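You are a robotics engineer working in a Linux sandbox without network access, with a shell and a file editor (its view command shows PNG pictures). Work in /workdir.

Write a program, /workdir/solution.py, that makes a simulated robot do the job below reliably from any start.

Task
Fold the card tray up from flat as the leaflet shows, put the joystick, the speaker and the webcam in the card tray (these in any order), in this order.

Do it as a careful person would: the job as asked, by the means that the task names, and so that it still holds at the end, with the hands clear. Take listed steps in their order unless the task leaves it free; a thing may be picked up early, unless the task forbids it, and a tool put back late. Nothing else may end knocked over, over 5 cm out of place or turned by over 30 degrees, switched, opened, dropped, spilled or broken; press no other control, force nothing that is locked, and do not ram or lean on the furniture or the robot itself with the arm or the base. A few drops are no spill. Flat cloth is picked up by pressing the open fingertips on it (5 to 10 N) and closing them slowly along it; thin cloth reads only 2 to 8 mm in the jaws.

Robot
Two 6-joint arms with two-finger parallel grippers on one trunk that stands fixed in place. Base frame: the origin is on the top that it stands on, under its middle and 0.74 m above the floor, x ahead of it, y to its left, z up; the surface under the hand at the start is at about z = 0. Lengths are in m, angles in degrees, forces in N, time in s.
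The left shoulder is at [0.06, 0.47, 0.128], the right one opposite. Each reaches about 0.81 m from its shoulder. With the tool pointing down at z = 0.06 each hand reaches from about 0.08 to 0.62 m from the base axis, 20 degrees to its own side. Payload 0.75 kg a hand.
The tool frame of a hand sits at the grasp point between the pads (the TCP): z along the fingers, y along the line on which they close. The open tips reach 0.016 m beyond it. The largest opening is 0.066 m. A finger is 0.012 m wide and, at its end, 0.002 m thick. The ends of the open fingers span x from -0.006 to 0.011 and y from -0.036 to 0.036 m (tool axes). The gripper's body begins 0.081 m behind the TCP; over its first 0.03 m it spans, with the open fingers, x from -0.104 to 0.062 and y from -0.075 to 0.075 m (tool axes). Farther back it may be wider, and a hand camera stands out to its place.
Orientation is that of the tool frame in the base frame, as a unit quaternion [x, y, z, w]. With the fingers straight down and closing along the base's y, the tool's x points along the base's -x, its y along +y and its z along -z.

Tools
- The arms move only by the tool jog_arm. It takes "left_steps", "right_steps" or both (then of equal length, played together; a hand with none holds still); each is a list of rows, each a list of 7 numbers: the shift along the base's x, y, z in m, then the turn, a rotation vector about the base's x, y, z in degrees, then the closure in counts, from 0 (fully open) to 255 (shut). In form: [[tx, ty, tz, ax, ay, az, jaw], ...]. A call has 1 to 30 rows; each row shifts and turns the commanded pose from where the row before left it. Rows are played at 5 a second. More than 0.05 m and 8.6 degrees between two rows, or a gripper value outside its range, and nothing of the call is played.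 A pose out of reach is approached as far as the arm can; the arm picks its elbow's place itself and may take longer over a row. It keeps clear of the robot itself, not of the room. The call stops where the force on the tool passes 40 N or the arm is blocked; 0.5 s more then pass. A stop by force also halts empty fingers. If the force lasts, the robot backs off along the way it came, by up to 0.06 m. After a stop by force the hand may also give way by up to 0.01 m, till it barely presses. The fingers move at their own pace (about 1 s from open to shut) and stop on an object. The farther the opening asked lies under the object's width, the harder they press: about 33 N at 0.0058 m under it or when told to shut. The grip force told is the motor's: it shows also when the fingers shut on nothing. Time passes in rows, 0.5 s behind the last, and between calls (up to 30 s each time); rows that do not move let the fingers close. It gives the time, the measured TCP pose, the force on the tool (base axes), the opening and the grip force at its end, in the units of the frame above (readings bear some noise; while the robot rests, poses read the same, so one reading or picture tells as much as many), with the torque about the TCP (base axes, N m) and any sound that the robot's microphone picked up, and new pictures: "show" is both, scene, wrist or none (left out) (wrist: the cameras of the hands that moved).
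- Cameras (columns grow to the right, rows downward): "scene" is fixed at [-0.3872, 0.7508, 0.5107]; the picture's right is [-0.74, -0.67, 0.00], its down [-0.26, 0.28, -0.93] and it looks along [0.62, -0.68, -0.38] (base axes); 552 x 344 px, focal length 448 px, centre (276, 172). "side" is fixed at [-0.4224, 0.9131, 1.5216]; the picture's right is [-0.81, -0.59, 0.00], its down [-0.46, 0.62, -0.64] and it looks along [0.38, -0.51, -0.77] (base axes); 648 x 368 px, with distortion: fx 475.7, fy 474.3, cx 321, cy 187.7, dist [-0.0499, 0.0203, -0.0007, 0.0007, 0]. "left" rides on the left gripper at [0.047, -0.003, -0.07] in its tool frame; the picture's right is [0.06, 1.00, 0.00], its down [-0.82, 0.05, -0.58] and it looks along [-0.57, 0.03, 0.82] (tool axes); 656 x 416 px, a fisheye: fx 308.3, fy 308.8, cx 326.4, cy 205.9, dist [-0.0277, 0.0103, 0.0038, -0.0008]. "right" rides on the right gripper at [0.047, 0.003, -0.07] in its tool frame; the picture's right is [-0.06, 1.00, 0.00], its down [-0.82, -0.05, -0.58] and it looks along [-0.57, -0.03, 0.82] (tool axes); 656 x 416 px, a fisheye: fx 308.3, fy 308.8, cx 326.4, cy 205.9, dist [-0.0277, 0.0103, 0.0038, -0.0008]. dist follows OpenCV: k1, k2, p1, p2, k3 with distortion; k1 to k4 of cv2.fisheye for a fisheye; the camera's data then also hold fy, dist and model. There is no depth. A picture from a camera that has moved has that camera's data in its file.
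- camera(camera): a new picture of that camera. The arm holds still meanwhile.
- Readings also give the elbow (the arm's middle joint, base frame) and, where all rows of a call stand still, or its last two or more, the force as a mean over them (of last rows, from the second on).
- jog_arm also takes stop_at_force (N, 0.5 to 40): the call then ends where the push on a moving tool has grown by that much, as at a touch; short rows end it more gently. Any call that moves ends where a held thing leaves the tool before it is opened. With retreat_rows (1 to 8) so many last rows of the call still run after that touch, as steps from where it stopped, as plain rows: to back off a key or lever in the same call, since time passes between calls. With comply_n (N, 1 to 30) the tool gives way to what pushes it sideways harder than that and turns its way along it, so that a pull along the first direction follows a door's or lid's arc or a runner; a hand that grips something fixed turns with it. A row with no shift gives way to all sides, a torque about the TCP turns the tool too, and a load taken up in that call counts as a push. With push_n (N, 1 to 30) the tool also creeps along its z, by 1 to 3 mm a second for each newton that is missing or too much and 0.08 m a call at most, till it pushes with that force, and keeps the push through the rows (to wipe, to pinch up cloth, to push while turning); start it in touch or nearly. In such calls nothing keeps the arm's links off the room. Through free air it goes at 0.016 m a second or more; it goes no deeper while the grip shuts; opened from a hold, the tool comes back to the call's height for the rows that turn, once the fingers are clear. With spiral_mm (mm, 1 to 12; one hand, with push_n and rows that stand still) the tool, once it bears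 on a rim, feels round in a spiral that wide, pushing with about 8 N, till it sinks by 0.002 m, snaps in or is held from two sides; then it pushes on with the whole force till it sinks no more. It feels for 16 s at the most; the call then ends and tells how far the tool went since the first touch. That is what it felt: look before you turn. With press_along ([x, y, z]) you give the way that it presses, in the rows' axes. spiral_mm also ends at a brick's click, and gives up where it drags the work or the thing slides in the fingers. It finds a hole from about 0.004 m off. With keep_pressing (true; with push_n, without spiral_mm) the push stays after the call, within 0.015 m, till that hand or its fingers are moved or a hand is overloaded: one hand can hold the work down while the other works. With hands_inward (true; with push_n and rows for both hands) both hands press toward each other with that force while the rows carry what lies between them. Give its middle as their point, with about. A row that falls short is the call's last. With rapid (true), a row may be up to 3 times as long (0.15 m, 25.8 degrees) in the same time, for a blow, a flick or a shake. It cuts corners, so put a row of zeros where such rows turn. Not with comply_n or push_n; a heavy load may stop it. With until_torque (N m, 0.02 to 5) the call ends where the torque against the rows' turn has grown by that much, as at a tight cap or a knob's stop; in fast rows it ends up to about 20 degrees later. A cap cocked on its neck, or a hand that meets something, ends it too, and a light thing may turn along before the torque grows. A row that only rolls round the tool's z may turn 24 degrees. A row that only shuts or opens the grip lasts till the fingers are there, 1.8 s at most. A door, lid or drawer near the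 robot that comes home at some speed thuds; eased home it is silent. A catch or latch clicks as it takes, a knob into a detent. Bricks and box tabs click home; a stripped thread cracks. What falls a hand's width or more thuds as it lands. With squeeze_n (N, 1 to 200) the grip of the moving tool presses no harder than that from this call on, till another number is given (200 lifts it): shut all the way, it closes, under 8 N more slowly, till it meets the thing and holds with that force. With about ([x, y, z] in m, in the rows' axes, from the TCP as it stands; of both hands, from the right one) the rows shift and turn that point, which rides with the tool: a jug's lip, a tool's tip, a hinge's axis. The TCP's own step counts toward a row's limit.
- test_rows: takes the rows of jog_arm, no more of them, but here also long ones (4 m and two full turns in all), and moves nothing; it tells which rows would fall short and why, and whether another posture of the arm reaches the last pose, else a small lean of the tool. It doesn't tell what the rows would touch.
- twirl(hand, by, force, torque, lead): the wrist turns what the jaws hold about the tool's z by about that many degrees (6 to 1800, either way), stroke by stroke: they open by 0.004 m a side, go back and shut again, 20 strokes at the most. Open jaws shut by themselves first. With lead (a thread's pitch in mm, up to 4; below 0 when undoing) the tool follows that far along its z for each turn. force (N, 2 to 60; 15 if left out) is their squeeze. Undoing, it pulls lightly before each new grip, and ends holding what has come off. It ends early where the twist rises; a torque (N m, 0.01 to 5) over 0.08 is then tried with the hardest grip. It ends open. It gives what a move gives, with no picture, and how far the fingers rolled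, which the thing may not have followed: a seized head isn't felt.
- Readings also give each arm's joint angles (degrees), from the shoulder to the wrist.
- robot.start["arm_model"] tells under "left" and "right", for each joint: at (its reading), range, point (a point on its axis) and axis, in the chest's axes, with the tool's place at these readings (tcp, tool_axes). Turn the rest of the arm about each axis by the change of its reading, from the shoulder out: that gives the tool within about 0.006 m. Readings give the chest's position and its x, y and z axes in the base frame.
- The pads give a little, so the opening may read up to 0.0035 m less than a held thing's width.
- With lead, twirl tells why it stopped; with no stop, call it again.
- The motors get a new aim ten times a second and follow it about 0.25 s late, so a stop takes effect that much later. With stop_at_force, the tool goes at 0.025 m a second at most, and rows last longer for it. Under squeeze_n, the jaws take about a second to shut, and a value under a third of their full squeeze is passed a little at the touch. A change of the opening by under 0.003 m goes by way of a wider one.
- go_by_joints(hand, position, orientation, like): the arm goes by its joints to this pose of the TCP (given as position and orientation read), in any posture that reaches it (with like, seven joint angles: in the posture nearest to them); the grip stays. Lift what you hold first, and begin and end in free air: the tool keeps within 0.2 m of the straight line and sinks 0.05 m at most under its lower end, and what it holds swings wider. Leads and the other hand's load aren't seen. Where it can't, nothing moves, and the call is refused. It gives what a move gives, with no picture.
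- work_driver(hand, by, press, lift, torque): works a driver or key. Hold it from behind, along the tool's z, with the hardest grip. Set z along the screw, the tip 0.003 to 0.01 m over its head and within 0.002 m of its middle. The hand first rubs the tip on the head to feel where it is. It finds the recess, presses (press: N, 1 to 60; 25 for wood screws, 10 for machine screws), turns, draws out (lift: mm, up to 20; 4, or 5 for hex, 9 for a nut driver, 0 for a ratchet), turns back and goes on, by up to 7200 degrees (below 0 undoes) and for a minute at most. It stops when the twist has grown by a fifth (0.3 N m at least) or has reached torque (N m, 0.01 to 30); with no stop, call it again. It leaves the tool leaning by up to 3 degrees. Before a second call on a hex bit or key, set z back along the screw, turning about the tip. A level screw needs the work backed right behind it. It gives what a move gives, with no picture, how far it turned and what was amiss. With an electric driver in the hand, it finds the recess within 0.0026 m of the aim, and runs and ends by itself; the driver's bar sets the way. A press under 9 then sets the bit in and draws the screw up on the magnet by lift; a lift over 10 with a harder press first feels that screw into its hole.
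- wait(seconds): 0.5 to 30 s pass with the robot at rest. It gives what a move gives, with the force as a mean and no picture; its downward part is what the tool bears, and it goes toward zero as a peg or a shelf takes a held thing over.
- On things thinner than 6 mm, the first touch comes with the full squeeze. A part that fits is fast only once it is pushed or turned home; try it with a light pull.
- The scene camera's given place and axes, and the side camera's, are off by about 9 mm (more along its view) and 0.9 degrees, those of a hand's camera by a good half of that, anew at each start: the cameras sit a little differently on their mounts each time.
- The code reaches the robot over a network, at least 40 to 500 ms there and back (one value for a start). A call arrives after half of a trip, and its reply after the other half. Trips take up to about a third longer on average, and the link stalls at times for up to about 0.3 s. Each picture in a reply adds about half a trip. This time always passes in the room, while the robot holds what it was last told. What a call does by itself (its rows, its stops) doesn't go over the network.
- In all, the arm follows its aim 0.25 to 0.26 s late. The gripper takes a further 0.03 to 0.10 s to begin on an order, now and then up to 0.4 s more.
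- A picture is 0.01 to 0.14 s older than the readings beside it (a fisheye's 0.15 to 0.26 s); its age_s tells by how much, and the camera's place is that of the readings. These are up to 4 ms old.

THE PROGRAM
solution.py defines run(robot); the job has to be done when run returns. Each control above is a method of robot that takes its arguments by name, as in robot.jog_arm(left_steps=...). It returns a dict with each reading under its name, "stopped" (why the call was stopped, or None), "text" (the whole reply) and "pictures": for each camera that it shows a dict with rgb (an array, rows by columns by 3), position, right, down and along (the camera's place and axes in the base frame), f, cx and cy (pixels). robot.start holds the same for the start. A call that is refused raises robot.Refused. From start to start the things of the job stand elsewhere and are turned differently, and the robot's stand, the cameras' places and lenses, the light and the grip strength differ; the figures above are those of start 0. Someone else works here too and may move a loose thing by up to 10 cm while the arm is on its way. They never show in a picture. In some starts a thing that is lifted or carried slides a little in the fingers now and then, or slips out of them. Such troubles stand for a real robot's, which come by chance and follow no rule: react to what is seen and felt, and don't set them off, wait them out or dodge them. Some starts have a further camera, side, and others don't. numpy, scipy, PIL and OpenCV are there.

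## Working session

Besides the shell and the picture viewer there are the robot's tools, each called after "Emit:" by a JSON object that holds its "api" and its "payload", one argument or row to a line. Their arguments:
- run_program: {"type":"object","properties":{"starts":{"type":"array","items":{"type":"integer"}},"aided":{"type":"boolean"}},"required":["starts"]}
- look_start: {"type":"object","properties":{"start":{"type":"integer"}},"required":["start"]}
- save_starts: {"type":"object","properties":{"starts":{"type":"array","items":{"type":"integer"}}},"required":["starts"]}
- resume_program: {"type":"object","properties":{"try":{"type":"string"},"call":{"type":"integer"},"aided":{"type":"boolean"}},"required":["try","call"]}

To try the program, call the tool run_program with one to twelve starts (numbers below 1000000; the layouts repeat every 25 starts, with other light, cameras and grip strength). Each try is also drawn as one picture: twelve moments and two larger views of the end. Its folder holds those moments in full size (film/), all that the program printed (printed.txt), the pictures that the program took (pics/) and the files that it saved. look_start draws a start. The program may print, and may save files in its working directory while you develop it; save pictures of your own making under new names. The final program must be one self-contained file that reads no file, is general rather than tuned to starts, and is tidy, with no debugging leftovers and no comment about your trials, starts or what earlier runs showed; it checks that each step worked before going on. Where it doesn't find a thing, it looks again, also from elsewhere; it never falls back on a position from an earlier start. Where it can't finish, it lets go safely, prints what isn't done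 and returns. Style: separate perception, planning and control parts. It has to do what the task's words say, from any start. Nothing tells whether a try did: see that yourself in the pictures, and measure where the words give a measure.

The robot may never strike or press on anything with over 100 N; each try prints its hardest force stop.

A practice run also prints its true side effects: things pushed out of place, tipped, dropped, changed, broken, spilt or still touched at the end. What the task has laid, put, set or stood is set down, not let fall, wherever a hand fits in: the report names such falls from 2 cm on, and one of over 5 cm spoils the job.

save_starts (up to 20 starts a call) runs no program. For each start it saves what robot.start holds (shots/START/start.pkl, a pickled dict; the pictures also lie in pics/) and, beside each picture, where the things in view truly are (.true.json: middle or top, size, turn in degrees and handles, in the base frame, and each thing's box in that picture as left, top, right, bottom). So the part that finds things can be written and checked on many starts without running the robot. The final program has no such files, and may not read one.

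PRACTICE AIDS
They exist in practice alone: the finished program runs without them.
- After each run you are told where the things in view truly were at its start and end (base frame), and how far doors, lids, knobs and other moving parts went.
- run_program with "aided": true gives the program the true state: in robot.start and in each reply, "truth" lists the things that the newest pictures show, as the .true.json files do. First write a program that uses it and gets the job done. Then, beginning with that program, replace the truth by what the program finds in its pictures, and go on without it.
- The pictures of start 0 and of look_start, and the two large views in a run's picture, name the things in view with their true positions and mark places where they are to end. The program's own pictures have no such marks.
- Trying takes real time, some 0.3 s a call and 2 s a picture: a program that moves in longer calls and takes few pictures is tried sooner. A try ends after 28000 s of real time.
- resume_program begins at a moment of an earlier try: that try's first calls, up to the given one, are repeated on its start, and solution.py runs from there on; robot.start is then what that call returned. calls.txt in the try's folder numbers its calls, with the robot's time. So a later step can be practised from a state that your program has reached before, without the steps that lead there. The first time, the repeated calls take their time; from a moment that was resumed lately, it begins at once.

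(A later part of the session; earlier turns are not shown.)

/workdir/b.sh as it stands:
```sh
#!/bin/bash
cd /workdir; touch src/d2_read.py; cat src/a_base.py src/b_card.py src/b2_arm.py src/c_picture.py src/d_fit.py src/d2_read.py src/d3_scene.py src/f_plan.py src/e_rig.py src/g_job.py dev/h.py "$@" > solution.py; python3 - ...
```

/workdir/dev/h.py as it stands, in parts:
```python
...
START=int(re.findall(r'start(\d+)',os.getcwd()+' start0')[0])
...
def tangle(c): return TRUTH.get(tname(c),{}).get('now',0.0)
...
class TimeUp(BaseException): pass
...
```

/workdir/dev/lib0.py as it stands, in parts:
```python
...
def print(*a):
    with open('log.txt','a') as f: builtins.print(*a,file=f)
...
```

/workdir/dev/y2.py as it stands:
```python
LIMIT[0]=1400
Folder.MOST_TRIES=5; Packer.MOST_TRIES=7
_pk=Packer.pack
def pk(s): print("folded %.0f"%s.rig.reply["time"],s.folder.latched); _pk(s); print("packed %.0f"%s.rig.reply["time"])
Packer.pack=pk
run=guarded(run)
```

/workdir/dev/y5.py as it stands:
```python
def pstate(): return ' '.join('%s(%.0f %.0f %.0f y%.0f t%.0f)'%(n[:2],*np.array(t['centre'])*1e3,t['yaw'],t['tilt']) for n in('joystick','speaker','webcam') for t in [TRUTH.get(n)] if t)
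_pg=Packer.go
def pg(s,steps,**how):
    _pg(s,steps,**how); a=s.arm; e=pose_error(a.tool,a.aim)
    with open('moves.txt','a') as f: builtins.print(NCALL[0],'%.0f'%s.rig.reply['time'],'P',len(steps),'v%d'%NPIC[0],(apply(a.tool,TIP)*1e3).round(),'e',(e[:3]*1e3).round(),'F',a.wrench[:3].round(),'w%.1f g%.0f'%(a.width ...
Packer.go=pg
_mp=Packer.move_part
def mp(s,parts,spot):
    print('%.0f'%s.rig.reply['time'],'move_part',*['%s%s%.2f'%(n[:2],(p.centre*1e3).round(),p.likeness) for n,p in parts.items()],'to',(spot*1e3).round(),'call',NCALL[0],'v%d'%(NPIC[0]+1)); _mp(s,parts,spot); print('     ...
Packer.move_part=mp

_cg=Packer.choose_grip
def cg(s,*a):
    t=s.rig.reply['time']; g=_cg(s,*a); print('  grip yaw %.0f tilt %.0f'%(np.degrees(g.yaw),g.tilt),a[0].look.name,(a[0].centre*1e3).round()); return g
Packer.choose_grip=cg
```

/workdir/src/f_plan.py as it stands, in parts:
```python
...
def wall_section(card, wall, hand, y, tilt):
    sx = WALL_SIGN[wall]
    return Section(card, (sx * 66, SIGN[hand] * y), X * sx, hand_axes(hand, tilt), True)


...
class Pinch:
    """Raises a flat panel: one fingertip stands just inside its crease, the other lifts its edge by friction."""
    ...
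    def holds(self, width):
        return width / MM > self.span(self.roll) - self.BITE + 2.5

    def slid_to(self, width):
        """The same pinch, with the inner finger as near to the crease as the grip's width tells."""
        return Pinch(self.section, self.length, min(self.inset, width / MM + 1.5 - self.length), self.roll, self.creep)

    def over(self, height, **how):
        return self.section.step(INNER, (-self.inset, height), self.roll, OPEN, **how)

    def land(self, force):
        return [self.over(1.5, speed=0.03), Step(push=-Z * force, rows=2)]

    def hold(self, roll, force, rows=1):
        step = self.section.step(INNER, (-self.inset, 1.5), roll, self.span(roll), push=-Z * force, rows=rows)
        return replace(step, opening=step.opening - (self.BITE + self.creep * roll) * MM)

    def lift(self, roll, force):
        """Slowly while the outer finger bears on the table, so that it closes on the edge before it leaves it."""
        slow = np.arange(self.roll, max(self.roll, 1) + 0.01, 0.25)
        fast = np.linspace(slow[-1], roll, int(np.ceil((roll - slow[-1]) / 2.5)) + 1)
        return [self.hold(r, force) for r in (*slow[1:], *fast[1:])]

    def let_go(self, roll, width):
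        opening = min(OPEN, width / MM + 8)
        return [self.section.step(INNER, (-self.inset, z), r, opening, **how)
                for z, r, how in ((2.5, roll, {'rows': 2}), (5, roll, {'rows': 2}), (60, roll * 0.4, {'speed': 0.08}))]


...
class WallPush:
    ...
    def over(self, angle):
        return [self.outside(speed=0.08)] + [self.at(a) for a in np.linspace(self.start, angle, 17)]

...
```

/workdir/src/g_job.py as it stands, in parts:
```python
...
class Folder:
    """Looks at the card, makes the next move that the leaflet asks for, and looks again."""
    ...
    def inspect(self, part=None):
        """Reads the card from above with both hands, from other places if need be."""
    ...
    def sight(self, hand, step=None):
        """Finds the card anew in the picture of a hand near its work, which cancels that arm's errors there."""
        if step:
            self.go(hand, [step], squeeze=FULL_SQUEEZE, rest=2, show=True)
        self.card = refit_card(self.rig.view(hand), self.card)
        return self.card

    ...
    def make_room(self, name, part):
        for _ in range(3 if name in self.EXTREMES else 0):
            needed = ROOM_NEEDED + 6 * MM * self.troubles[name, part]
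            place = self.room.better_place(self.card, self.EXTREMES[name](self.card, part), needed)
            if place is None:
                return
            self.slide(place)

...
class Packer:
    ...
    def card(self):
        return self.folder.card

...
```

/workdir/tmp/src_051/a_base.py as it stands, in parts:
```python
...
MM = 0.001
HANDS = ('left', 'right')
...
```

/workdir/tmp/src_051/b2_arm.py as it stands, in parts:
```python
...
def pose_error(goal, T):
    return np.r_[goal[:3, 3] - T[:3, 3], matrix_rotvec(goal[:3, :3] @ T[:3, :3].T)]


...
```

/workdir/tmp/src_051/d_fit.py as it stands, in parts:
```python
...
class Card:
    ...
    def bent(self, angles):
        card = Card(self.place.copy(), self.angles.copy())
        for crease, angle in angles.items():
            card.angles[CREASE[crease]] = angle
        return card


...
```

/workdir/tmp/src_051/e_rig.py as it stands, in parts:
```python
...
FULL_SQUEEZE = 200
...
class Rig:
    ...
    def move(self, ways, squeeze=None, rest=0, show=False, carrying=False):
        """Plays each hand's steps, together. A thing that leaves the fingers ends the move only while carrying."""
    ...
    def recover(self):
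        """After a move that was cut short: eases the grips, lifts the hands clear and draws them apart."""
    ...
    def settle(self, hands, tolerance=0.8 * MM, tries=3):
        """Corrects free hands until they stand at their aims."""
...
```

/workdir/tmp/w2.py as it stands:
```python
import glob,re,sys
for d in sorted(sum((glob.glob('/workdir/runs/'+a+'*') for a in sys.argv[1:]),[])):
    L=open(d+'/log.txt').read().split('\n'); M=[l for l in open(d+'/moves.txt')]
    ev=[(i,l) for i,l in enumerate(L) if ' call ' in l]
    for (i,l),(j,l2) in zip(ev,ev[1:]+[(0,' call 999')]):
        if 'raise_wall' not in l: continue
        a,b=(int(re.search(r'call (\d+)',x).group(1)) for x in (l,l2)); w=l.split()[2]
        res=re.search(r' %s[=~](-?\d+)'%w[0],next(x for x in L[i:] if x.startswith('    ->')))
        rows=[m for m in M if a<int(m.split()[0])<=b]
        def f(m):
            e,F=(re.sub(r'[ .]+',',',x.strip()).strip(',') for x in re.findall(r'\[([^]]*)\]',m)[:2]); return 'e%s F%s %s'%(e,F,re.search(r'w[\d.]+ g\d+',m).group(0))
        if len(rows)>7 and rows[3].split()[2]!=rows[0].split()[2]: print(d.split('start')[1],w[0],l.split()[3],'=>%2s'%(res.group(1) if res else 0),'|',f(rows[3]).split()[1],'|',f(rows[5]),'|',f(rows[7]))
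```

Emit:
{"api": "run_program", "payload": {
  "starts": [110,113,122,124,108],
  "aided": true
}}

```text
start 110: the program ran to its end; ended at 164 s after 83 calls; force stops 0; side effects: none; picture: runs/053_start110/film.png
truly, at the start (base frame, m): card tray middle [0.143, 0.034, 0.001], turned -90.0 degrees; joystick middle [0.042, -0.25, 0.02], turned -110.0 degrees; card tray inside top [0.147, 0.034, 0.002], turned -90.0 degrees; speaker middle [0.102, -0.273, 0.014], turned -110.0 degrees; webcam middle [0.166, -0.296, 0.018], turned -110.0 degrees; purple plug middle [0.536, 0.501, 0.007], turned 90.0 degrees; purple plug middle [0.536, 0.559, 0.007], turned 90.0 degrees; yellow plug middle [0.538, 0.617, 0.007], turned 90.0 degrees; yellow plug middle [0.538, 0.675, 0.007], turned 90.0 degrees; purple lead middle [0.648, 0.53, 0.003]; kit parts tray middle [0.098, -0.271, 0.006], turned -110.0 degrees; white plug middle [0.536, 0.733, 0.007], turned 90.0 degrees; yellow lead middle [0.648, 0.646, 0.003]; wiring chart middle [0.286, 0.82, 0.133], turned 90.0 degrees; folding leaflet middle [0.376, 0.095, 0.133], turned -80.0 degrees; card tray right inner wall middle [0.142, -0.137, 0.001], turned to 0.0 degrees (shut 90.0, open 0.0)
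truly, at the end (base frame, m): card tray middle [0.142, 0.042, 0.001], turned -88.0 degrees; joystick middle [0.042, -0.25, 0.02], turned -110.0 degrees; card tray inside top [0.146, 0.042, 0.002], turned -88.0 degrees; speaker middle [0.102, -0.273, 0.014], turned -110.0 degrees; webcam middle [0.166, -0.296, 0.018], turned -110.0 degrees; card tray left back ear middle [0.226, 0.166, 0.001], turned to 0.0 degrees (shut 90.0, open 0.0); card tray back wall middle [0.231, 0.044, 0.001], turned to 0.9 degrees (shut 90.0, open 0.0); card tray left outer wall middle [0.138, 0.161, 0.001], turned to 0.1 degrees (shut 90.0, open 0.0); card tray left wall top middle [0.138, 0.187, 0.001], turned to -0.0 degrees (shut 90.0, open 0.0); folding leaflet middle [0.376, 0.095, 0.133], turned -80.0 degrees; card tray left inner wall middle [0.137, 0.212, 0.001], turned to -0.0 degrees (shut 90.0, open 0.0); card tray right inner wall middle [0.146, -0.129, 0.001], turned to -0.0 degrees (shut 90.0, open 0.0); card tray right wall top middle [0.145, -0.104, 0.001], turned to -0.0 degrees (shut 90.0, open 0.0); card tray right outer wall middle [0.145, -0.078, 0.001], turned to 0.2 degrees (shut 90.0, open 0.0); card tray left front ear middle [0.05, 0.162, 0.001], turned to 0.1 degrees (shut 90.0, open 0.0); card tray right front ear middle [0.057, -0.083, 0.001], turned to 0.2 degrees (shut 90.0, open 0.0)
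truly, parts that move: card tray right inner wall turns from 90 (shut) to 0 (open) degrees: 0 at the start, 0 to 0 on the way, -0 at the end; card tray left inner wall turns from 90 (shut) to 0 (open) degrees: 0 at the start, 0 to 0 on the way, -0 at the end; card tray left wall top turns from 90 (shut) to 0 (open) degrees: 0 at the start, 0 to 0 on the way, -0 at the end; card tray left outer wall turns from 90 (shut) to 0 (open) degrees: 0 at the start, 0 to 0.1 on the way, 0.1 at the end; card tray left back ear turns from 90 (shut) to 0 (open) degrees: 0 at the start, 0 to 0 on the way, 0 at the end; card tray left front ear turns from 90 (shut) to 0 (open) degrees: 0 at the start, 0 to 0.1 on the way, 0.1 at the end; card tray right wall top turns from 90 (shut) to 0 (open) degrees: 0 at the start, 0 to 0 on the way, -0 at the end; card tray right outer wall turns from 90 (shut) to 0 (open) degrees: 0 at the start, 0 to 0.3 on the way, 0.2 at the end

start 113: the program ran to its end; ended at 174 s after 85 calls; force stops 0; side effects: none; picture: runs/053_start113/film.png
truly, at the start (base frame, m): card tray middle [0.154, 0.087, 0.001], turned -89.0 degrees; joystick middle [0.205, -0.248, 0.02], turned -83.0 degrees; card tray inside top [0.158, 0.087, 0.002], turned -89.0 degrees; speaker middle [0.269, -0.239, 0.014], turned -83.0 degrees; webcam middle [0.336, -0.231, 0.018], turned -83.0 degrees; folding leaflet middle [0.377, 0.101, 0.133], turned -88.0 degrees; card tray right back ear middle [0.244, -0.034, 0.001], turned to 0.0 degrees (shut 90.0, open 0.0); card tray back wall middle [0.244, 0.088, 0.001], turned to 0.0 degrees (shut 90.0, open 0.0); card tray right outer wall middle [0.156, -0.032, 0.001], turned to 0.0 degrees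 (shut 90.0, open 0.0); card tray right wall top middle [0.156, -0.058, 0.001], turned to 0.0 degrees (shut 90.0, open 0.0); card tray right inner wall middle [0.156, -0.084, 0.001], turned to 0.0 degrees (shut 90.0, open 0.0); card tray left back ear middle [0.24, 0.211, 0.001], turned to 0.0 degrees (shut 90.0, open 0.0); card tray right front ear middle [0.068, -0.037, 0.001], turned to 0.0 degrees (shut 90.0, open 0.0); card tray front wall middle [0.064, 0.086, 0.001], turned to 0.0 degrees (shut 90.0, open 0.0); card tray left outer wall middle [0.152, 0.206, 0.001], turned to 0.0 degrees (shut 90.0, open 0.0); kit parts tray middle [0.265, -0.24, 0.006], turned -83.0 degrees
truly, at the end (base frame, m): card tray middle [0.149, 0.096, 0.001], turned -86.0 degrees; joystick middle [0.205, -0.248, 0.02], turned -83.0 degrees; card tray inside top [0.153, 0.096, 0.002], turned -86.0 degrees; speaker middle [0.269, -0.239, 0.014], turned -83.0 degrees; webcam middle [0.336, -0.231, 0.018], turned -83.0 degrees; card tray left back ear middle [0.229, 0.223, 0.001], turned to 0.1 degrees (shut 90.0, open 0.0); card tray back wall middle [0.238, 0.101, 0.001], turned to 0.3 degrees (shut 90.0, open 0.0); card tray left outer wall middle [0.141, 0.215, 0.001], turned to 0.1 degrees (shut 90.0, open 0.0); card tray left wall top middle [0.14, 0.241, 0.001], turned to -0.0 degrees (shut 90.0, open 0.0); card tray left inner wall middle [0.138, 0.266, 0.001], turned to -0.0 degrees (shut 90.0, open 0.0); folding leaflet middle [0.377, 0.101, 0.133], turned -88.0 degrees; card tray right inner wall middle [0.159, -0.075, 0.001], turned to -0.0 degrees (shut 90.0, open 0.0); card tray right wall top middle [0.158, -0.05, 0.001], turned to -0.0 degrees (shut 90.0, open 0.0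); card tray right outer wall middle [0.156, -0.024, 0.001], turned to 0.2 degrees (shut 90.0, open 0.0); card tray right back ear middle [0.244, -0.021, 0.001], turned to 0.2 degrees (shut 90.0, open 0.0); card tray left front ear middle [0.053, 0.212, 0.001], turned to 0.0 degrees (shut 90.0, open 0.0)
truly, parts that move: card tray right back ear turns from 90 (shut) to 0 (open) degrees: 0 at the start, 0 to 0.2 on the way, 0.2 at the end; card tray back wall turns from 90 (shut) to 0 (open) degrees: 0 at the start, 0 to 7.5 on the way, 0.3 at the end; card tray right outer wall turns from 90 (shut) to 0 (open) degrees: 0 at the start, 0 to 0.2 on the way, 0.2 at the end; card tray right wall top turns from 90 (shut) to 0 (open) degrees: 0 at the start, 0 to 0 on the way, -0 at the end; card tray right inner wall turns from 90 (shut) to 0 (open) degrees: 0 at the start, 0 to 0 on the way, -0 at the end; card tray left back ear turns from 90 (shut) to 0 (open) degrees: 0 at the start, 0 to 0.1 on the way, 0.1 at the end; card tray right front ear turns from 90 (shut) to 0 (open) degrees: 0 at the start, 0 to 0 on the way, -0 at the end; card tray front wall turns from 90 (shut) to 0 (open) degrees: 0 at the start, 0 to 0.1 on the way, 0.1 at the end

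start 122: the program ran to its end; ended at 171 s after 80 calls; force stops 0; side effects: none; picture: runs/053_start122/film.png
truly, at the start (base frame, m): card tray middle [0.149, 0.066, 0.001], turned -90.0 degrees; joystick middle [0.215, -0.236, 0.02], turned -115.0 degrees; card tray inside top [0.153, 0.066, 0.002], turned -90.0 degrees; speaker middle [0.273, -0.263, 0.014], turned -115.0 degrees; webcam middle [0.335, -0.291, 0.018], turned -115.0 degrees; folding leaflet middle [0.367, 0.124, 0.133], turned -88.0 degrees; card tray back wall middle [0.238, 0.066, 0.001], turned to 0.0 degrees (shut 90.0, open 0.0); card tray right back ear middle [0.236, -0.057, 0.001], turned to 0.0 degrees (shut 90.0, open 0.0); card tray right outer wall middle [0.148, -0.053, 0.001], turned to 0.0 degrees (shut 90.0, open 0.0); card tray right wall top middle [0.148, -0.079, 0.001], turned to 0.0 degrees (shut 90.0, open 0.0); kit parts tray middle [0.27, -0.261, 0.006], turned -115.0 degrees; card tray right inner wall middle [0.148, -0.105, 0.001], turned to 0.0 degrees (shut 90.0, open 0.0); card tray left back ear middle [0.237, 0.188, 0.001], turned to 0.0 degrees (shut 90.0, open 0.0); card tray left outer wall middle [0.149, 0.186, 0.001], turned to 0.0 degrees (shut 90.0, open 0.0); card tray front wall middle [0.059, 0.066, 0.001], turned to 0.0 degrees (shut 90.0, open 0.0); card tray left wall top middle [0.149, 0.211, 0.001], turned to 0.0 degrees (shut 90.0, open 0.0)
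truly, at the end (base frame, m): card tray middle [0.122, 0.097, 0.001], turned -88.0 degrees; joystick middle [0.215, -0.236, 0.02], turned -115.0 degrees; card tray inside top [0.126, 0.097, 0.002], turned -88.0 degrees; speaker middle [0.273, -0.263, 0.014], turned -115.0 degrees; webcam middle [0.335, -0.291, 0.018], turned -115.0 degrees; card tray left back ear middle [0.207, 0.221, 0.001], turned to 0.1 degrees (shut 90.0, open 0.0); card tray back wall middle [0.212, 0.099, 0.001], turned to 0.4 degrees (shut 90.0, open 0.0); card tray left outer wall middle [0.119, 0.216, 0.001], turned to 0.0 degrees (shut 90.0, open 0.0); card tray left wall top middle [0.119, 0.242, 0.001], turned to -0.0 degrees (shut 90.0, open 0.0); card tray left inner wall middle [0.118, 0.267, 0.001], turned to -0.0 degrees (shut 90.0, open 0.0); folding leaflet middle [0.367, 0.124, 0.133], turned -88.0 degrees; card tray right inner wall middle [0.127, -0.074, 0.001], turned to -0.0 degrees (shut 90.0, open 0.0); card tray right wall top middle [0.126, -0.049, 0.001], turned to -0.1 degrees (shut 90.0, open 0.0); card tray right outer wall middle [0.126, -0.023, 0.001], turned to 0.2 degrees (shut 90.0, open 0.0); card tray right front ear middle [0.038, -0.028, 0.001], turned to 0.2 degrees (shut 90.0, open 0.0); card tray right back ear middle [0.214, -0.023, 0.001], turned to 0.3 degrees (shut 90.0, open 0.0)
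truly, parts that move: card tray back wall turns from 90 (shut) to 0 (open) degrees: 0 at the start, 0 to 6.5 on the way, 0.4 at the end; card tray right back ear turns from 90 (shut) to 0 (open) degrees: 0 at the start, 0 to 0.3 on the way, 0.3 at the end; card tray right outer wall turns from 90 (shut) to 0 (open) degrees: 0 at the start, 0 to 0.3 on the way, 0.2 at the end; card tray right wall top turns from 90 (shut) to 0 (open) degrees: 0 at the start, -0.1 to 0 on the way, -0.1 at the end; card tray right inner wall turns from 90 (shut) to 0 (open) degrees: 0 at the start, 0 to 0 on the way, -0 at the end; card tray left back ear turns from 90 (shut) to 0 (open) degrees: 0 at the start, 0 to 0.1 on the way, 0.1 at the end; card tray left outer wall turns from 90 (shut) to 0 (open) degrees: 0 at the start, 0 to 0.3 on the way, 0 at the end; card tray front wall turns from 90 (shut) to 0 (open) degrees: 0 at the start, 0 to 0.2 on the way, 0.2 at the end

start 124: the program ran to its end; ended at 177 s after 84 calls; force stops 0; side effects: none; picture: runs/053_start124/film.png
truly, at the start (base frame, m): card tray middle [0.13, 0.078, 0.001], turned -88.0 degrees; joystick middle [0.274, -0.229, 0.02], turned 109.0 degrees; card tray inside top [0.134, 0.078, 0.002], turned -88.0 degrees; speaker middle [0.213, -0.249, 0.014], turned 109.0 degrees; webcam middle [0.149, -0.271, 0.018], turned 109.0 degrees; card tray right back ear middle [0.222, -0.041, 0.001], turned to 0.0 degrees (shut 90.0, open 0.0); folding leaflet middle [0.365, 0.158, 0.133], turned -84.0 degrees; card tray back wall middle [0.22, 0.081, 0.001], turned to 0.0 degrees (shut 90.0, open 0.0); card tray right outer wall middle [0.134, -0.041, 0.001], turned to 0.0 degrees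 (shut 90.0, open 0.0); card tray right wall top middle [0.135, -0.067, 0.001], turned to 0.0 degrees (shut 90.0, open 0.0); card tray right inner wall middle [0.136, -0.092, 0.001], turned to 0.0 degrees (shut 90.0, open 0.0); card tray left back ear middle [0.214, 0.203, 0.001], turned to 0.0 degrees (shut 90.0, open 0.0); card tray right front ear middle [0.046, -0.047, 0.001], turned to 0.0 degrees (shut 90.0, open 0.0); kit parts tray middle [0.217, -0.248, 0.006], turned 109.0 degrees; card tray front wall middle [0.041, 0.075, 0.001], turned to 0.0 degrees (shut 90.0, open 0.0); card tray left outer wall middle [0.126, 0.198, 0.001], turned to 0.0 degrees (shut 90.0, open 0.0)
truly, at the end (base frame, m): card tray middle [0.127, 0.085, 0.001], turned -87.0 degrees; joystick middle [0.274, -0.229, 0.02], turned 109.0 degrees; card tray inside top [0.131, 0.085, 0.002], turned -87.0 degrees; speaker middle [0.213, -0.249, 0.014], turned 109.0 degrees; webcam middle [0.149, -0.271, 0.018], turned 109.0 degrees; card tray left back ear middle [0.208, 0.212, 0.001], turned to 0.1 degrees (shut 90.0, open 0.0); card tray back wall middle [0.217, 0.09, 0.001], turned to 0.4 degrees (shut 90.0, open 0.0); card tray left outer wall middle [0.121, 0.204, 0.001], turned to 0.1 degrees (shut 90.0, open 0.0); card tray left wall top middle [0.119, 0.23, 0.001], turned to -0.0 degrees (shut 90.0, open 0.0); card tray left inner wall middle [0.118, 0.255, 0.001], turned to -0.0 degrees (shut 90.0, open 0.0); folding leaflet middle [0.365, 0.158, 0.133], turned -84.0 degrees; card tray right inner wall middle [0.137, -0.086, 0.001], turned to -0.0 degrees (shut 90.0, open 0.0); card tray right wall top middle [0.135, -0.06, 0.001], turned to -0.0 degrees (shut 90.0, open 0.0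); card tray right outer wall middle [0.134, -0.035, 0.001], turned to 0.2 degrees (shut 90.0, open 0.0); card tray left front ear middle [0.033, 0.202, 0.001], turned to 0.0 degrees (shut 90.0, open 0.0); card tray right front ear middle [0.046, -0.042, 0.001], turned to 0.1 degrees (shut 90.0, open 0.0)
truly, parts that move: card tray right back ear turns from 90 (shut) to 0 (open) degrees: 0 at the start, 0 to 0 on the way, -0 at the end; card tray back wall turns from 90 (shut) to 0 (open) degrees: 0 at the start, 0 to 7.3 on the way, 0.4 at the end; card tray right outer wall turns from 90 (shut) to 0 (open) degrees: 0 at the start, 0 to 0.2 on the way, 0.2 at the end; card tray right wall top turns from 90 (shut) to 0 (open) degrees: 0 at the start, 0 to 0 on the way, -0 at the end; card tray right inner wall turns from 90 (shut) to 0 (open) degrees: 0 at the start, 0 to 0 on the way, -0 at the end; card tray left back ear turns from 90 (shut) to 0 (open) degrees: 0 at the start, 0 to 0.1 on the way, 0.1 at the end; card tray right front ear turns from 90 (shut) to 0 (open) degrees: 0 at the start, 0 to 0.1 on the way, 0.1 at the end; card tray front wall turns from 90 (shut) to 0 (open) degrees: 0 at the start, 0 to 0 on the way, 0 at the end

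start 108: the program ran to its end; ended at 160 s after 77 calls; force stops 0; side effects: none; picture: runs/053_start108/film.png
truly, at the start (base frame, m): card tray middle [0.175, 0.101, 0.001], turned -92.0 degrees; joystick middle [0.219, -0.289, 0.02], turned 17.0 degrees; card tray inside top [0.179, 0.101, 0.002], turned -92.0 degrees; speaker middle [0.2, -0.228, 0.014], turned 17.0 degrees; webcam middle [0.18, -0.163, 0.018], turned 17.0 degrees; folding leaflet middle [0.415, 0.02, 0.133], turned -89.0 degrees; card tray right back ear middle [0.259, -0.024, 0.001], turned to 0.0 degrees (shut 90.0, open 0.0); card tray back wall middle [0.265, 0.099, 0.001], turned to 0.0 degrees (shut 90.0, open 0.0); card tray right outer wall middle [0.171, -0.018, 0.001], turned to 0.0 degrees (shut 90.0, open 0.0); card tray right wall top middle [0.171, -0.044, 0.001], turned to 0.0 degrees (shut 90.0, open 0.0); card tray right inner wall middle [0.17, -0.069, 0.001], turned to 0.0 degrees (shut 90.0, open 0.0); kit parts tray middle [0.201, -0.232, 0.006], turned 17.0 degrees; card tray right front ear middle [0.083, -0.018, 0.001], turned to 0.0 degrees (shut 90.0, open 0.0); card tray left back ear middle [0.267, 0.221, 0.001], turned to 0.0 degrees (shut 90.0, open 0.0); card tray front wall middle [0.086, 0.104, 0.001], turned to 0.0 degrees (shut 90.0, open 0.0); card tray left outer wall middle [0.179, 0.221, 0.001], turned to 0.0 degrees (shut 90.0, open 0.0)
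truly, at the end (base frame, m): card tray middle [0.166, 0.107, 0.001], turned -89.0 degrees; joystick middle [0.219, -0.289, 0.02], turned 17.0 degrees; card tray inside top [0.17, 0.107, 0.002], turned -89.0 degrees; speaker middle [0.2, -0.228, 0.014], turned 17.0 degrees; webcam middle [0.18, -0.163, 0.018], turned 17.0 degrees; card tray left back ear middle [0.253, 0.231, 0.001], turned to 0.0 degrees (shut 90.0, open 0.0); card tray back wall middle [0.256, 0.109, 0.001], turned to 0.9 degrees (shut 90.0, open 0.0); card tray left outer wall middle [0.165, 0.227, 0.001], turned to 0.0 degrees (shut 90.0, open 0.0); card tray left wall top middle [0.164, 0.253, 0.001], turned to -0.0 degrees (shut 90.0, open 0.0); card tray left inner wall middle [0.164, 0.278, 0.001], turned to -0.0 degrees (shut 90.0, open 0.0); card tray right inner wall middle [0.169, -0.063, 0.001], turned to -0.0 degrees (shut 90.0, open 0.0); card tray right wall top middle [0.168, -0.038, 0.001], turned to -0.0 degrees (shut 90.0, open 0.0); card tray right outer wall middle [0.168, -0.012, 0.001], turned to 0.3 degrees (shut 90.0, open 0.0); card tray right back ear middle [0.256, -0.014, 0.002], turned to 0.3 degrees (shut 90.0, open 0.0); card tray right front ear middle [0.08, -0.016, 0.001], turned to 0.2 degrees (shut 90.0, open 0.0); card tray left front ear middle [0.077, 0.229, 0.001], turned to 0.2 degrees (shut 90.0, open 0.0)
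truly, parts that move: card tray right back ear turns from 90 (shut) to 0 (open) degrees: 0 at the start, 0 to 0.3 on the way, 0.3 at the end; card tray back wall turns from 90 (shut) to 0 (open) degrees: 0 at the start, 0 to 7.3 on the way, 0.9 at the end; card tray right outer wall turns from 90 (shut) to 0 (open) degrees: 0 at the start, 0 to 0.3 on the way, 0.3 at the end; card tray right wall top turns from 90 (shut) to 0 (open) degrees: 0 at the start, 0 to 0 on the way, -0 at the end; card tray right inner wall turns from 90 (shut) to 0 (open) degrees: 0 at the start, 0 to 0 on the way, -0 at the end; card tray right front ear turns from 90 (shut) to 0 (open) degrees: 0 at the start, 0 to 0.2 on the way, 0.2 at the end; card tray left back ear turns from 90 (shut) to 0 (open) degrees: 0 at the start, 0 to 0 on the way, 0 at the end; card tray front wall turns from 90 (shut) to 0 (open) degrees: 0 at the start, 0 to 0.1 on the way, 0.1 at the end
```

```bash
cd /workdir; grep -H '^T' runs/053*/log.txt | sed 's/runs.053_start//; s/.log.txt:T//' | sort -k2,2n -k1,1n
```

```text
108 0 0 b1.1 e1,-1 r0.1 F2,20 w65.8 g0 | e0,-0 r-0.2 F4,12 w59.2 g6 | e-3,-1 r0.4 F1,12 w52.7 g0
110 0 0 b0.9 e-1,-0 r-0.0 F3,20 w65.6 g0 | e-0,0 r0.1 F4,12 w61.8 g6 | e-4,-0 r0.5 F2,10 w53.7 g0
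113 0 0 b1.0 e-1,-1 r-0.0 F3,18 w65.3 g0 | e-1,-0 r-0.0 F4,7 w60.8 g7 | e-5,-1 r0.3 F0,11 w52.1 g0
122 0 0 b0.9 e0,-0 r-0.0 F2,20 w65.5 g0 | e-0,0 r-0.2 F4,13 w59.9 g9 | e-4,-0 r0.1 F2,12 w52.3 g1
124 0 1 b6.6 e0,1 r0.1 F3,23 w65.8 g0 | e0,1 r0.2 F3,11 w60.6 g8 | e0,1 r0.2 F5,13 w60.5 g7
108 1 1 b6.8 e-1,-0 r0.1 F3,22 w65.9 g0 | e-1,-0 r-0.1 F6,20 w61.8 g6 | e-1,-0 r0.5 F6,19 w61.5 g4
110 1 1 b6.4 e1,-0 r0.1 F1,20 w65.9 g0 | e1,0 r-0.1 F5,20 w59.6 g9 | e1,0 r0.3 F5,20 w59.6 g8
113 1 1 b6.5 e-1,-1 r0.2 F3,18 w65.7 g0 | e-1,-1 r0.1 F6,18 w61.8 g5 | e-1,-1 r0.3 F6,16 w61.4 g7
122 1 1 b6.4 e1,-0 r0.1 F2,21 w65.9 g0 | e0,-1 r0.2 F3,19 w60.0 g7 | e0,-0 r0.5 F5,20 w59.9 g6
124 1 1 b6.5 e-0,1 r0.2 F0,20 w66.0 g0 | e-0,1 r-0.1 F6,19 w61.1 g8 | e0,1 r0.3 F6,21 w60.8 g8
108 2 1 b6.5 e-1,-1 r0.4 F2,22 w65.7 g0 | e-0,-0 r0.2 F6,23 w61.4 g9 | e-0,-1 r0.6 F8,22 w61.2 g8
110 2 1 b6.7 e1,-0 r0.1 F3,23 w65.6 g0 | e1,0 r0.0 F5,24 w59.6 g6 | e1,-0 r0.4 F7,23 w59.5 g6
113 2 0 b1.0 e0,-1 r0.3 F1,23 w66.4 g0 | e-0,-0 r-0.1 F6,24 w60.5 g7 | e-4,-1 r0.6 F4,22 w53.6 g0
122 2 1 b6.2 e-1,-0 r0.3 F1,27 w65.8 g0 | e-0,-0 r0.3 F4,23 w61.3 g9 | e-0,-1 r0.6 F5,26 w61.2 g9
124 2 1 b5.7 e1,1 r-0.0 F-0,24 w66.1 g0 | e1,1 r0.1 F6,27 w59.7 g9 | e1,1 r0.4 F5,29 w59.6 g7
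108 3 1 b4.1 e-1,-0 r0.0 F-0,20 w65.2 g0 | e-0,-0 r-0.1 F4,18 w59.2 g6 | e-1,-0 r0.4 F5,18 w58.9 g4
110 3 1 b6.2 e-1,-0 r0.1 F2,18 w64.6 g0 | e-0,-0 r0.1 F5,18 w59.1 g9 | e-0,-0 r0.5 F4,20 w58.7 g8
113 3 1 b0.2 e0,-1 r0.5 F2,17 w65.9 g0 | e-0,-0 r-0.1 F6,15 w57.7 g7 | e-2,-1 r0.5 F4,17 w53.6 g0
122 3 1 b5.9 e0,-0 r0.3 F2,24 w66.2 g0 | e-0,-0 r0.3 F4,22 w58.3 g9 | e0,-0 r0.4 F5,21 w58.1 g8
124 3 1 b0.4 e1,1 r0.3 F2,23 w66.2 g0 | e1,1 r0.1 F6,20 w56.5 g6 | e-1,1 r0.3 F5,20 w53.4 g0
108 4 1 b6.3 e-0,-0 r-0.0 F1,23 w65.6 g0 | e1,-0 r-0.1 F6,19 w61.3 g8 | e1,-1 r0.5 F8,19 w60.7 g8
110 4 1 b7.2 e1,1 r-0.1 F-2,22 w65.5 g0 | e4,1 r-0.4 F6,21 w58.9 g8 | e4,-0 r0.2 F8,22 w58.5 g8
113 4 1 b6.0 e-3,-1 r0.1 F-0,19 w65.8 g0 | e-1,-0 r0.0 F4,14 w61.5 g6 | e-1,-1 r0.6 F7,13 w61.4 g6
122 4 1 b6.5 e1,0 r-0.1 F0,25 w65.9 g0 | e2,-0 r-0.4 F5,22 w58.8 g8 | e2,-0 r0.2 F7,18 w59.1 g8
124 4 1 b6.6 e1,2 r-0.2 F-2,25 w65.9 g0 | e3,1 r-0.4 F3,20 w59.5 g5 | e3,1 r0.0 F6,24 w59.3 g5
108 5 1 b7.3 e-1,-0 r0.1 F4,19 w65.6 g0 | e-1,-0 r0.0 F5,19 w61.0 g10 | e-1,-0 r0.5 F6,18 w61.0 g9
110 5 1 b3.7 e3,-0 r0.2 F2,22 w65.8 g0 | e2,0 r0.1 F4,17 w57.1 g8 | e2,-0 r0.6 F5,16 w57.0 g9
113 5 1 b7.5 e-4,-1 r0.2 F3,19 w66.0 g0 | e-2,-1 r0.1 F4,19 w64.4 g10 | e-2,-0 r0.2 F7,18 w64.3 g9
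122 5 1 b6.2 e-1,-1 r0.4 F1,21 w66.0 g0 | e-1,-0 r0.4 F3,19 w62.3 g9 | e-1,-0 r0.6 F4,18 w62.2 g8
124 5 1 b6.8 e-0,1 r0.2 F3,25 w65.8 g0 | e-0,1 r0.1 F4,18 w60.9 g8 | e0,1 r0.0 F5,20 w60.8 g9
108 6 1 b7.1 e-1,-0 r0.1 F2,21 w66.1 g0 | e-1,-0 r-0.1 F4,18 w61.7 g5 | e-1,-0 r0.4 F6,17 w61.6 g5
110 6 0 b1.3 e-1,-0 r0.3 F2,20 w66.4 g0 | e0,-0 r0.2 F6,16 w62.5 g4 | e-4,-0 r0.9 F3,18 w53.4 g0
113 6 1 b6.0 e-2,-1 r0.4 F3,21 w65.9 g0 | e-1,-1 r0.2 F6,18 w62.1 g4 | e-1,-0 r0.4 F5,17 w62.3 g3
122 6 1 b6.5 e0,-0 r0.4 F1,22 w66.1 g0 | e0,-0 r0.2 F4,17 w60.8 g3 | e-0,-0 r0.5 F6,17 w60.8 g3
124 6 1 b1.2 e-0,1 r-0.1 F3,23 w65.7 g0 | e0,1 r-0.1 F3,21 w61.2 g4 | e-3,1 r0.1 F2,19 w55.5 g0
108 7 1 b6.2 e-2,-0 r0.2 F2,19 w65.6 g0 | e-1,-0 r0.2 F6,17 w62.8 g9 | e-1,-0 r0.6 F7,14 w62.6 g8
110 7 1 b6.2 e1,0 r0.3 F0,21 w65.6 g0 | e2,0 r-0.0 F2,16 w59.7 g9 | e2,-0 r0.4 F5,16 w59.3 g9
113 7 1 b7.3 e-2,-1 r0.5 F2,20 w65.9 g0 | e-1,-1 r0.2 F5,18 w62.5 g7 | e-2,-1 r0.5 F5,20 w62.7 g6
122 7 0 b0.8 e0,-0 r0.4 F1,21 w65.9 g0 | e-0,-0 r0.1 F4,19 w60.6 g9 | e-4,-1 r0.5 F1,18 w53.2 g0
124 7 1 b6.2 e1,1 r0.1 F1,25 w65.8 g0 | e0,1 r-0.2 F5,22 w60.0 g8 | e0,1 r0.4 F6,19 w60.0 g7
108 8 0 b1.3 e-1,-1 r0.3 F2,19 w65.4 g0 | e-0,-0 r0.1 F4,11 w55.6 g10 | e-2,-0 r0.4 F3,8 w51.7 g0
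110 8 0 b1.2 e0,0 r-0.2 F-1,18 w65.7 g0 | e0,0 r0.1 F4,9 w60.5 g3 | e-3,-0 r0.4 F3,11 w52.8 g0
113 8 1 b6.4 e-3,-1 r0.5 F-1,20 w65.9 g0 | e-2,-0 r0.2 F4,13 w63.1 g5 | e-2,-1 r0.7 F4,15 w63.3 g4
122 8 1 b5.7 e0,-0 r-0.1 F1,21 w65.5 g0 | e1,-0 r-0.2 F4,14 w55.9 g12 | e1,-0 r0.3 F4,12 w55.4 g2
124 8 1 b7.3 e1,1 r0.1 F2,24 w65.9 g0 | e0,1 r-0.1 F4,12 w60.4 g3 | e0,1 r0.1 F5,14 w60.2 g3
108 9 1 b4.1 e-0,-1 r0.2 F1,22 w65.7 g0 | e-0,-0 r0.2 F5,16 w60.9 g8 | e-0,-0 r0.6 F6,17 w60.3 g6
110 9 1 b4.3 e-1,0 r-0.2 F1,16 w65.7 g0 | e-0,0 r0.0 F5,17 w61.8 g8 | e-0,0 r0.1 F5,19 w60.9 g6
113 9 0 b0.1 e0,-1 r0.5 F2,23 w66.2 g0 | e-0,-1 r0.2 F2,20 w60.6 g6 | e-4,-1 r0.8 F2,23 w52.1 g0
122 9 1 b4.1 e0,-0 r-0.0 F4,21 w65.5 g0 | e-0,-0 r0.1 F6,20 w59.7 g8 | e-1,-0 r0.3 F6,19 w59.2 g5
124 9 0 b0.1 e-1,1 r-0.1 F2,26 w65.8 g0 | e-0,1 r-0.1 F6,22 w61.3 g5 | e-4,1 r0.5 F1,23 w52.8 g0
```

```bash
cd /workdir; python3 tmp/w2.py 052 051 | cut -c1-220
```

```text
102 b 0 => 0 | F1,3,21 | e-2,-3,-0 F6,11,11 w62.6 g10 | e-1,-5,-2 F0,-3,12 w48.5 g0
102 b 1 =>13 | F0,5,18 | e-1,-2,-1 F6,10,13 w60.2 g10 | e3,-3,-2 F0,-3,15 w48.2 g0
102 f 0 =>21 | F-1,2,14 | e-1,0,-0 F-9,11,19 w62.2 g10 | e-2,-0,-0 F-8,4,18 w54.2 g8
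106 b 0 =>14 | F2,2,19 | e-1,-2,-0 F4,6,12 w61.8 g11 | e3,-3,-1 F1,-1,18 w51.4 g5
106 f 2 =>18 | F-2,-1,18 | e-0,0,-0 F3,-5,11 w58.2 g10 | e-1,1,0 F-8,0,19 w52.6 g7
108 b 2 =>13 | F2,7,19 | e-0,-3,1 F2,5,14 w59.0 g10 | e4,-4,-0 F0,-4,16 w50.7 g1
108 f 0 =>20 | F-1,4,15 | e2,2,0 F-6,13,19 w64.6 g10 | e1,1,1 F-4,1,17 w55.3 g8
110 b 2 => 0 | F2,5,14 | e-13,-1,-0 F-8,-8,24 w44.8 g2 | e-7,0,-1 F-3,-2,13 w42.5 g0
110 b 4 => 4 | F3,5,18 | e1,-1,0 F4,3,13 w60.1 g9 | e2,-2,-1 F3,1,13 w47.9 g0
113 b 1 => 5 | F4,10,23 | e1,-2,0 F6,14,11 w62.0 g10 | e2,-5,-1 F2,-4,14 w47.8 g0
113 b 2 =>17 | F1,8,18 | e1,-5,0 F-3,-3,20 w54.6 g11 | e5,-4,-1 F-1,-2,14 w48.1 g2
113 f 0 =>19 | F-2,4,16 | e-0,0,1 F-0,8,13 w59.4 g12 | e-1,0,-0 F-6,1,14 w52.6 g5
117 b 1 => 9 | F4,12,20 | e-1,-4,-2 F5,12,12 w60.5 g10 | e4,-4,-2 F-0,-4,16 w48.8 g0
117 f 0 =>20 | F0,6,17 | e-0,1,-0 F-4,7,13 w60.6 g10 | e-1,-0,-2 F-8,4,15 w51.8 g8
106 b 0 =>16 | F1,-2,20 | e-1,-2,0 F5,11,13 w60.7 g11 | e5,-4,-1 F2,-5,21 w50.2 g6
106 f 0 =>18 | F1,-1,12 | e-1,1,-1 F2,3,14 w58.9 g11 | e0,1,0 F-8,7,29 w55.1 g10
108 b 0 =>14 | F1,4,21 | e-0,-2,1 F3,9,14 w59.3 g10 | e5,-6,-1 F0,-3,21 w48.3 g7
108 f 0 =>19 | F-1,-0,17 | e1,1,1 F-6,18,21 w62.0 g10 | e-1,2,-0 F-2,1,19 w51.7 g8
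110 b 1 => 3 | F1,4,21 | e-1,-1,0 F-3,-6,20 w57.4 g10 | e3,-4,-2 F-1,-10,23 w44.2 g0
110 b 2 =>15 | F4,12,16 | e0,-4,0 F-2,-8,22 w55.0 g9 | e6,-5,-1 F2,-5,21 w46.5 g3
110 f 2 => 0 | F-11,6,23 | e-0,1,0 F-1,-6,11 w59.4 g10 | e3,0,-2 F-6,-0,12 w47.8 g0
113 b 1 => 0 | F1,6,18 | e0,-4,0 F-3,-7,24 w56.4 g12 | e-3,-5,-2 F-3,-5,23 w42.6 g0
113 b 2 => 0 | F2,5,23 | e-6,1,0 F-2,2,22 w54.8 g0 | e-9,1,-2 F-3,-3,22 w40.2 g0
113 f 0 =>18 | F3,0,21 | e0,0,1 F0,1,20 w59.8 g12 | e-0,2,0 F-8,-4,21 w54.1 g7
122 b 2 => 0 | F2,4,17 | e-1,-3,-0 F6,12,14 w61.1 g9 | e-4,-5,-3 F-1,-7,22 w45.5 g0
124 b 1 =>15 | F2,10,19 | e-0,-2,-0 F-2,-2,20 w57.7 g11 | e6,-6,-2 F3,-2,19 w48.0 g7
124 f 0 =>15 | F-0,-7,10 | e2,0,0 F-4,-4,21 w61.6 g12 | e2,0,1 F-7,8,28 w53.8 g9
```

```bash
cd /workdir; cat > dev/y9.py <<'EOF'

TRIALS=[(18,18,7,14,-1.1),(18,25,7,14,-1.1),(18,25,8,14,-1.7),(18,18,8,14,-1.7),(18,29,9,14,-1.4),(14,14,7,14,-1.4)]
TAKES=[(23,23,20,1,12),(20,31,26,1,12),(20,31,26,0,12),(20,31,31,2,12),(20,31,26,0.5,30)]
def fold(s):
    s.inspect(); rig=s.rig; wall='front'; hand='right'
    s.make_room('raise_wall',wall)
    order=list(range(len(TRIALS))); np.random.RandomState(START).shuffle(order)
    def note(): e=pose_error(a.tool,a.aim); o.append('e%.0f,%.0f,%.0f r%.1f F%.0f,%.0f,%.0f w%.1f g%.0f'%(*e[:3]*1e3,np.degrees(e[4]),*a.wrench[:3],a.width*1e3,a.grip))
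    for k in order:
        f0,f1,sq,inset,roll=TRIALS[k]
        mk=lambda c: Pinch(wall_section(c,wall,hand,82,3),47.2,inset,roll)
        try:
            p=mk(s.sight(hand,mk(s.card).over(55)))
            rig.move({hand:[p.over(9.5,speed=0.06)]},rest=1); rig.settle([hand],1.2*MM,2)
            a=rig.arms[hand]; o=[]
            rig.move({hand:p.land(f0)}); note()
            rig.move({hand:[p.hold(roll,f1,rows=3)]},squeeze=sq,rest=3); note()
            rig.move({hand:p.lift(3.5,f1)},rest=1,show=True); note()
            print('T',k,int(p.holds(a.width)),'f%.1f'%tangle('front'),' | '.join(o))
            rig.move({hand:p.let_go(3.5,a.width)},squeeze=FULL_SQUEEZE)
        except Failure as t: print('T',k,'trouble:',t); s.rig.recover(); s.inspect()
    wall='back'; s.inspect(); s.make_room('raise_wall',wall)
    order=list(range(len(TAKES)-1)); np.random.RandomState(START).shuffle(order)
    for k in order+[len(TAKES)-1]:
        f0,f1,f2,troll,up=TAKES[k]
        mk=lambda c: {'left':Pinch(wall_section(c,wall,'left',82,3),47.2,14,-1.4),'right':Pinch(wall_section(c,wall,'right',75,32),47.2,14,troll,0.1)}
        try:
            rig.move({h:[p.over(55)] for h,p in mk(s.card).items()},squeeze=FULL_SQUEEZE,rest=2,show=True)
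            ps={h:mk(s.sight(h))[h] for h in HANDS}; first,second=ps['left'],ps['right']
            rig.move({h:[p.over(9.5,speed=0.06)] for h,p in ps.items()},rest=1); rig.settle(HANDS,1.2*MM,2)
            rig.move({'left':first.land(18)}); rig.move({'left':[first.hold(first.roll,28,rows=3)]},squeeze=8,rest=3)
            rig.move({'left':first.lift(3.5,28)},rest=1); holds=first.holds(rig.arms['left'].width)
            a=rig.arms['right']; o=[]
            if holds:
                rig.move({'right':second.land(f0)}); note()
                rig.move({'right':[second.hold(troll,f1,rows=3)]},squeeze=12,rest=3)
                second=second.slid_to(a.width); rig.move({'right':[second.hold(troll,f1)]},rest=2); note()
            rig.move({'left':first.let_go(3.5,rig.arms['left'].width)},squeeze=FULL_SQUEEZE)
            if holds:
                rig.move({'right':second.lift(up,f2)},squeeze=12,rest=2 if up<20 else 8,show=True); note()
            print('T',10+k,int(holds),'b%.1f'%tangle('back'),' | '.join(o))
            rig.move({'right':second.let_go(up,a.width) if holds else [second.over(55)]},squeeze=FULL_SQUEEZE)
        except Failure as t: print('T',10+k,'trouble:',t); s.rig.recover(); s.inspect()
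    s.card=s.card.bent({wall:15}); s.inspect(wall)
    raise TimeUp()
Folder.fold=fold
EOF
./b.sh dev/y1.py dev/y5.py dev/y9.py dev/y2.py
```

```text
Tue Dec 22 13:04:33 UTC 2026
```

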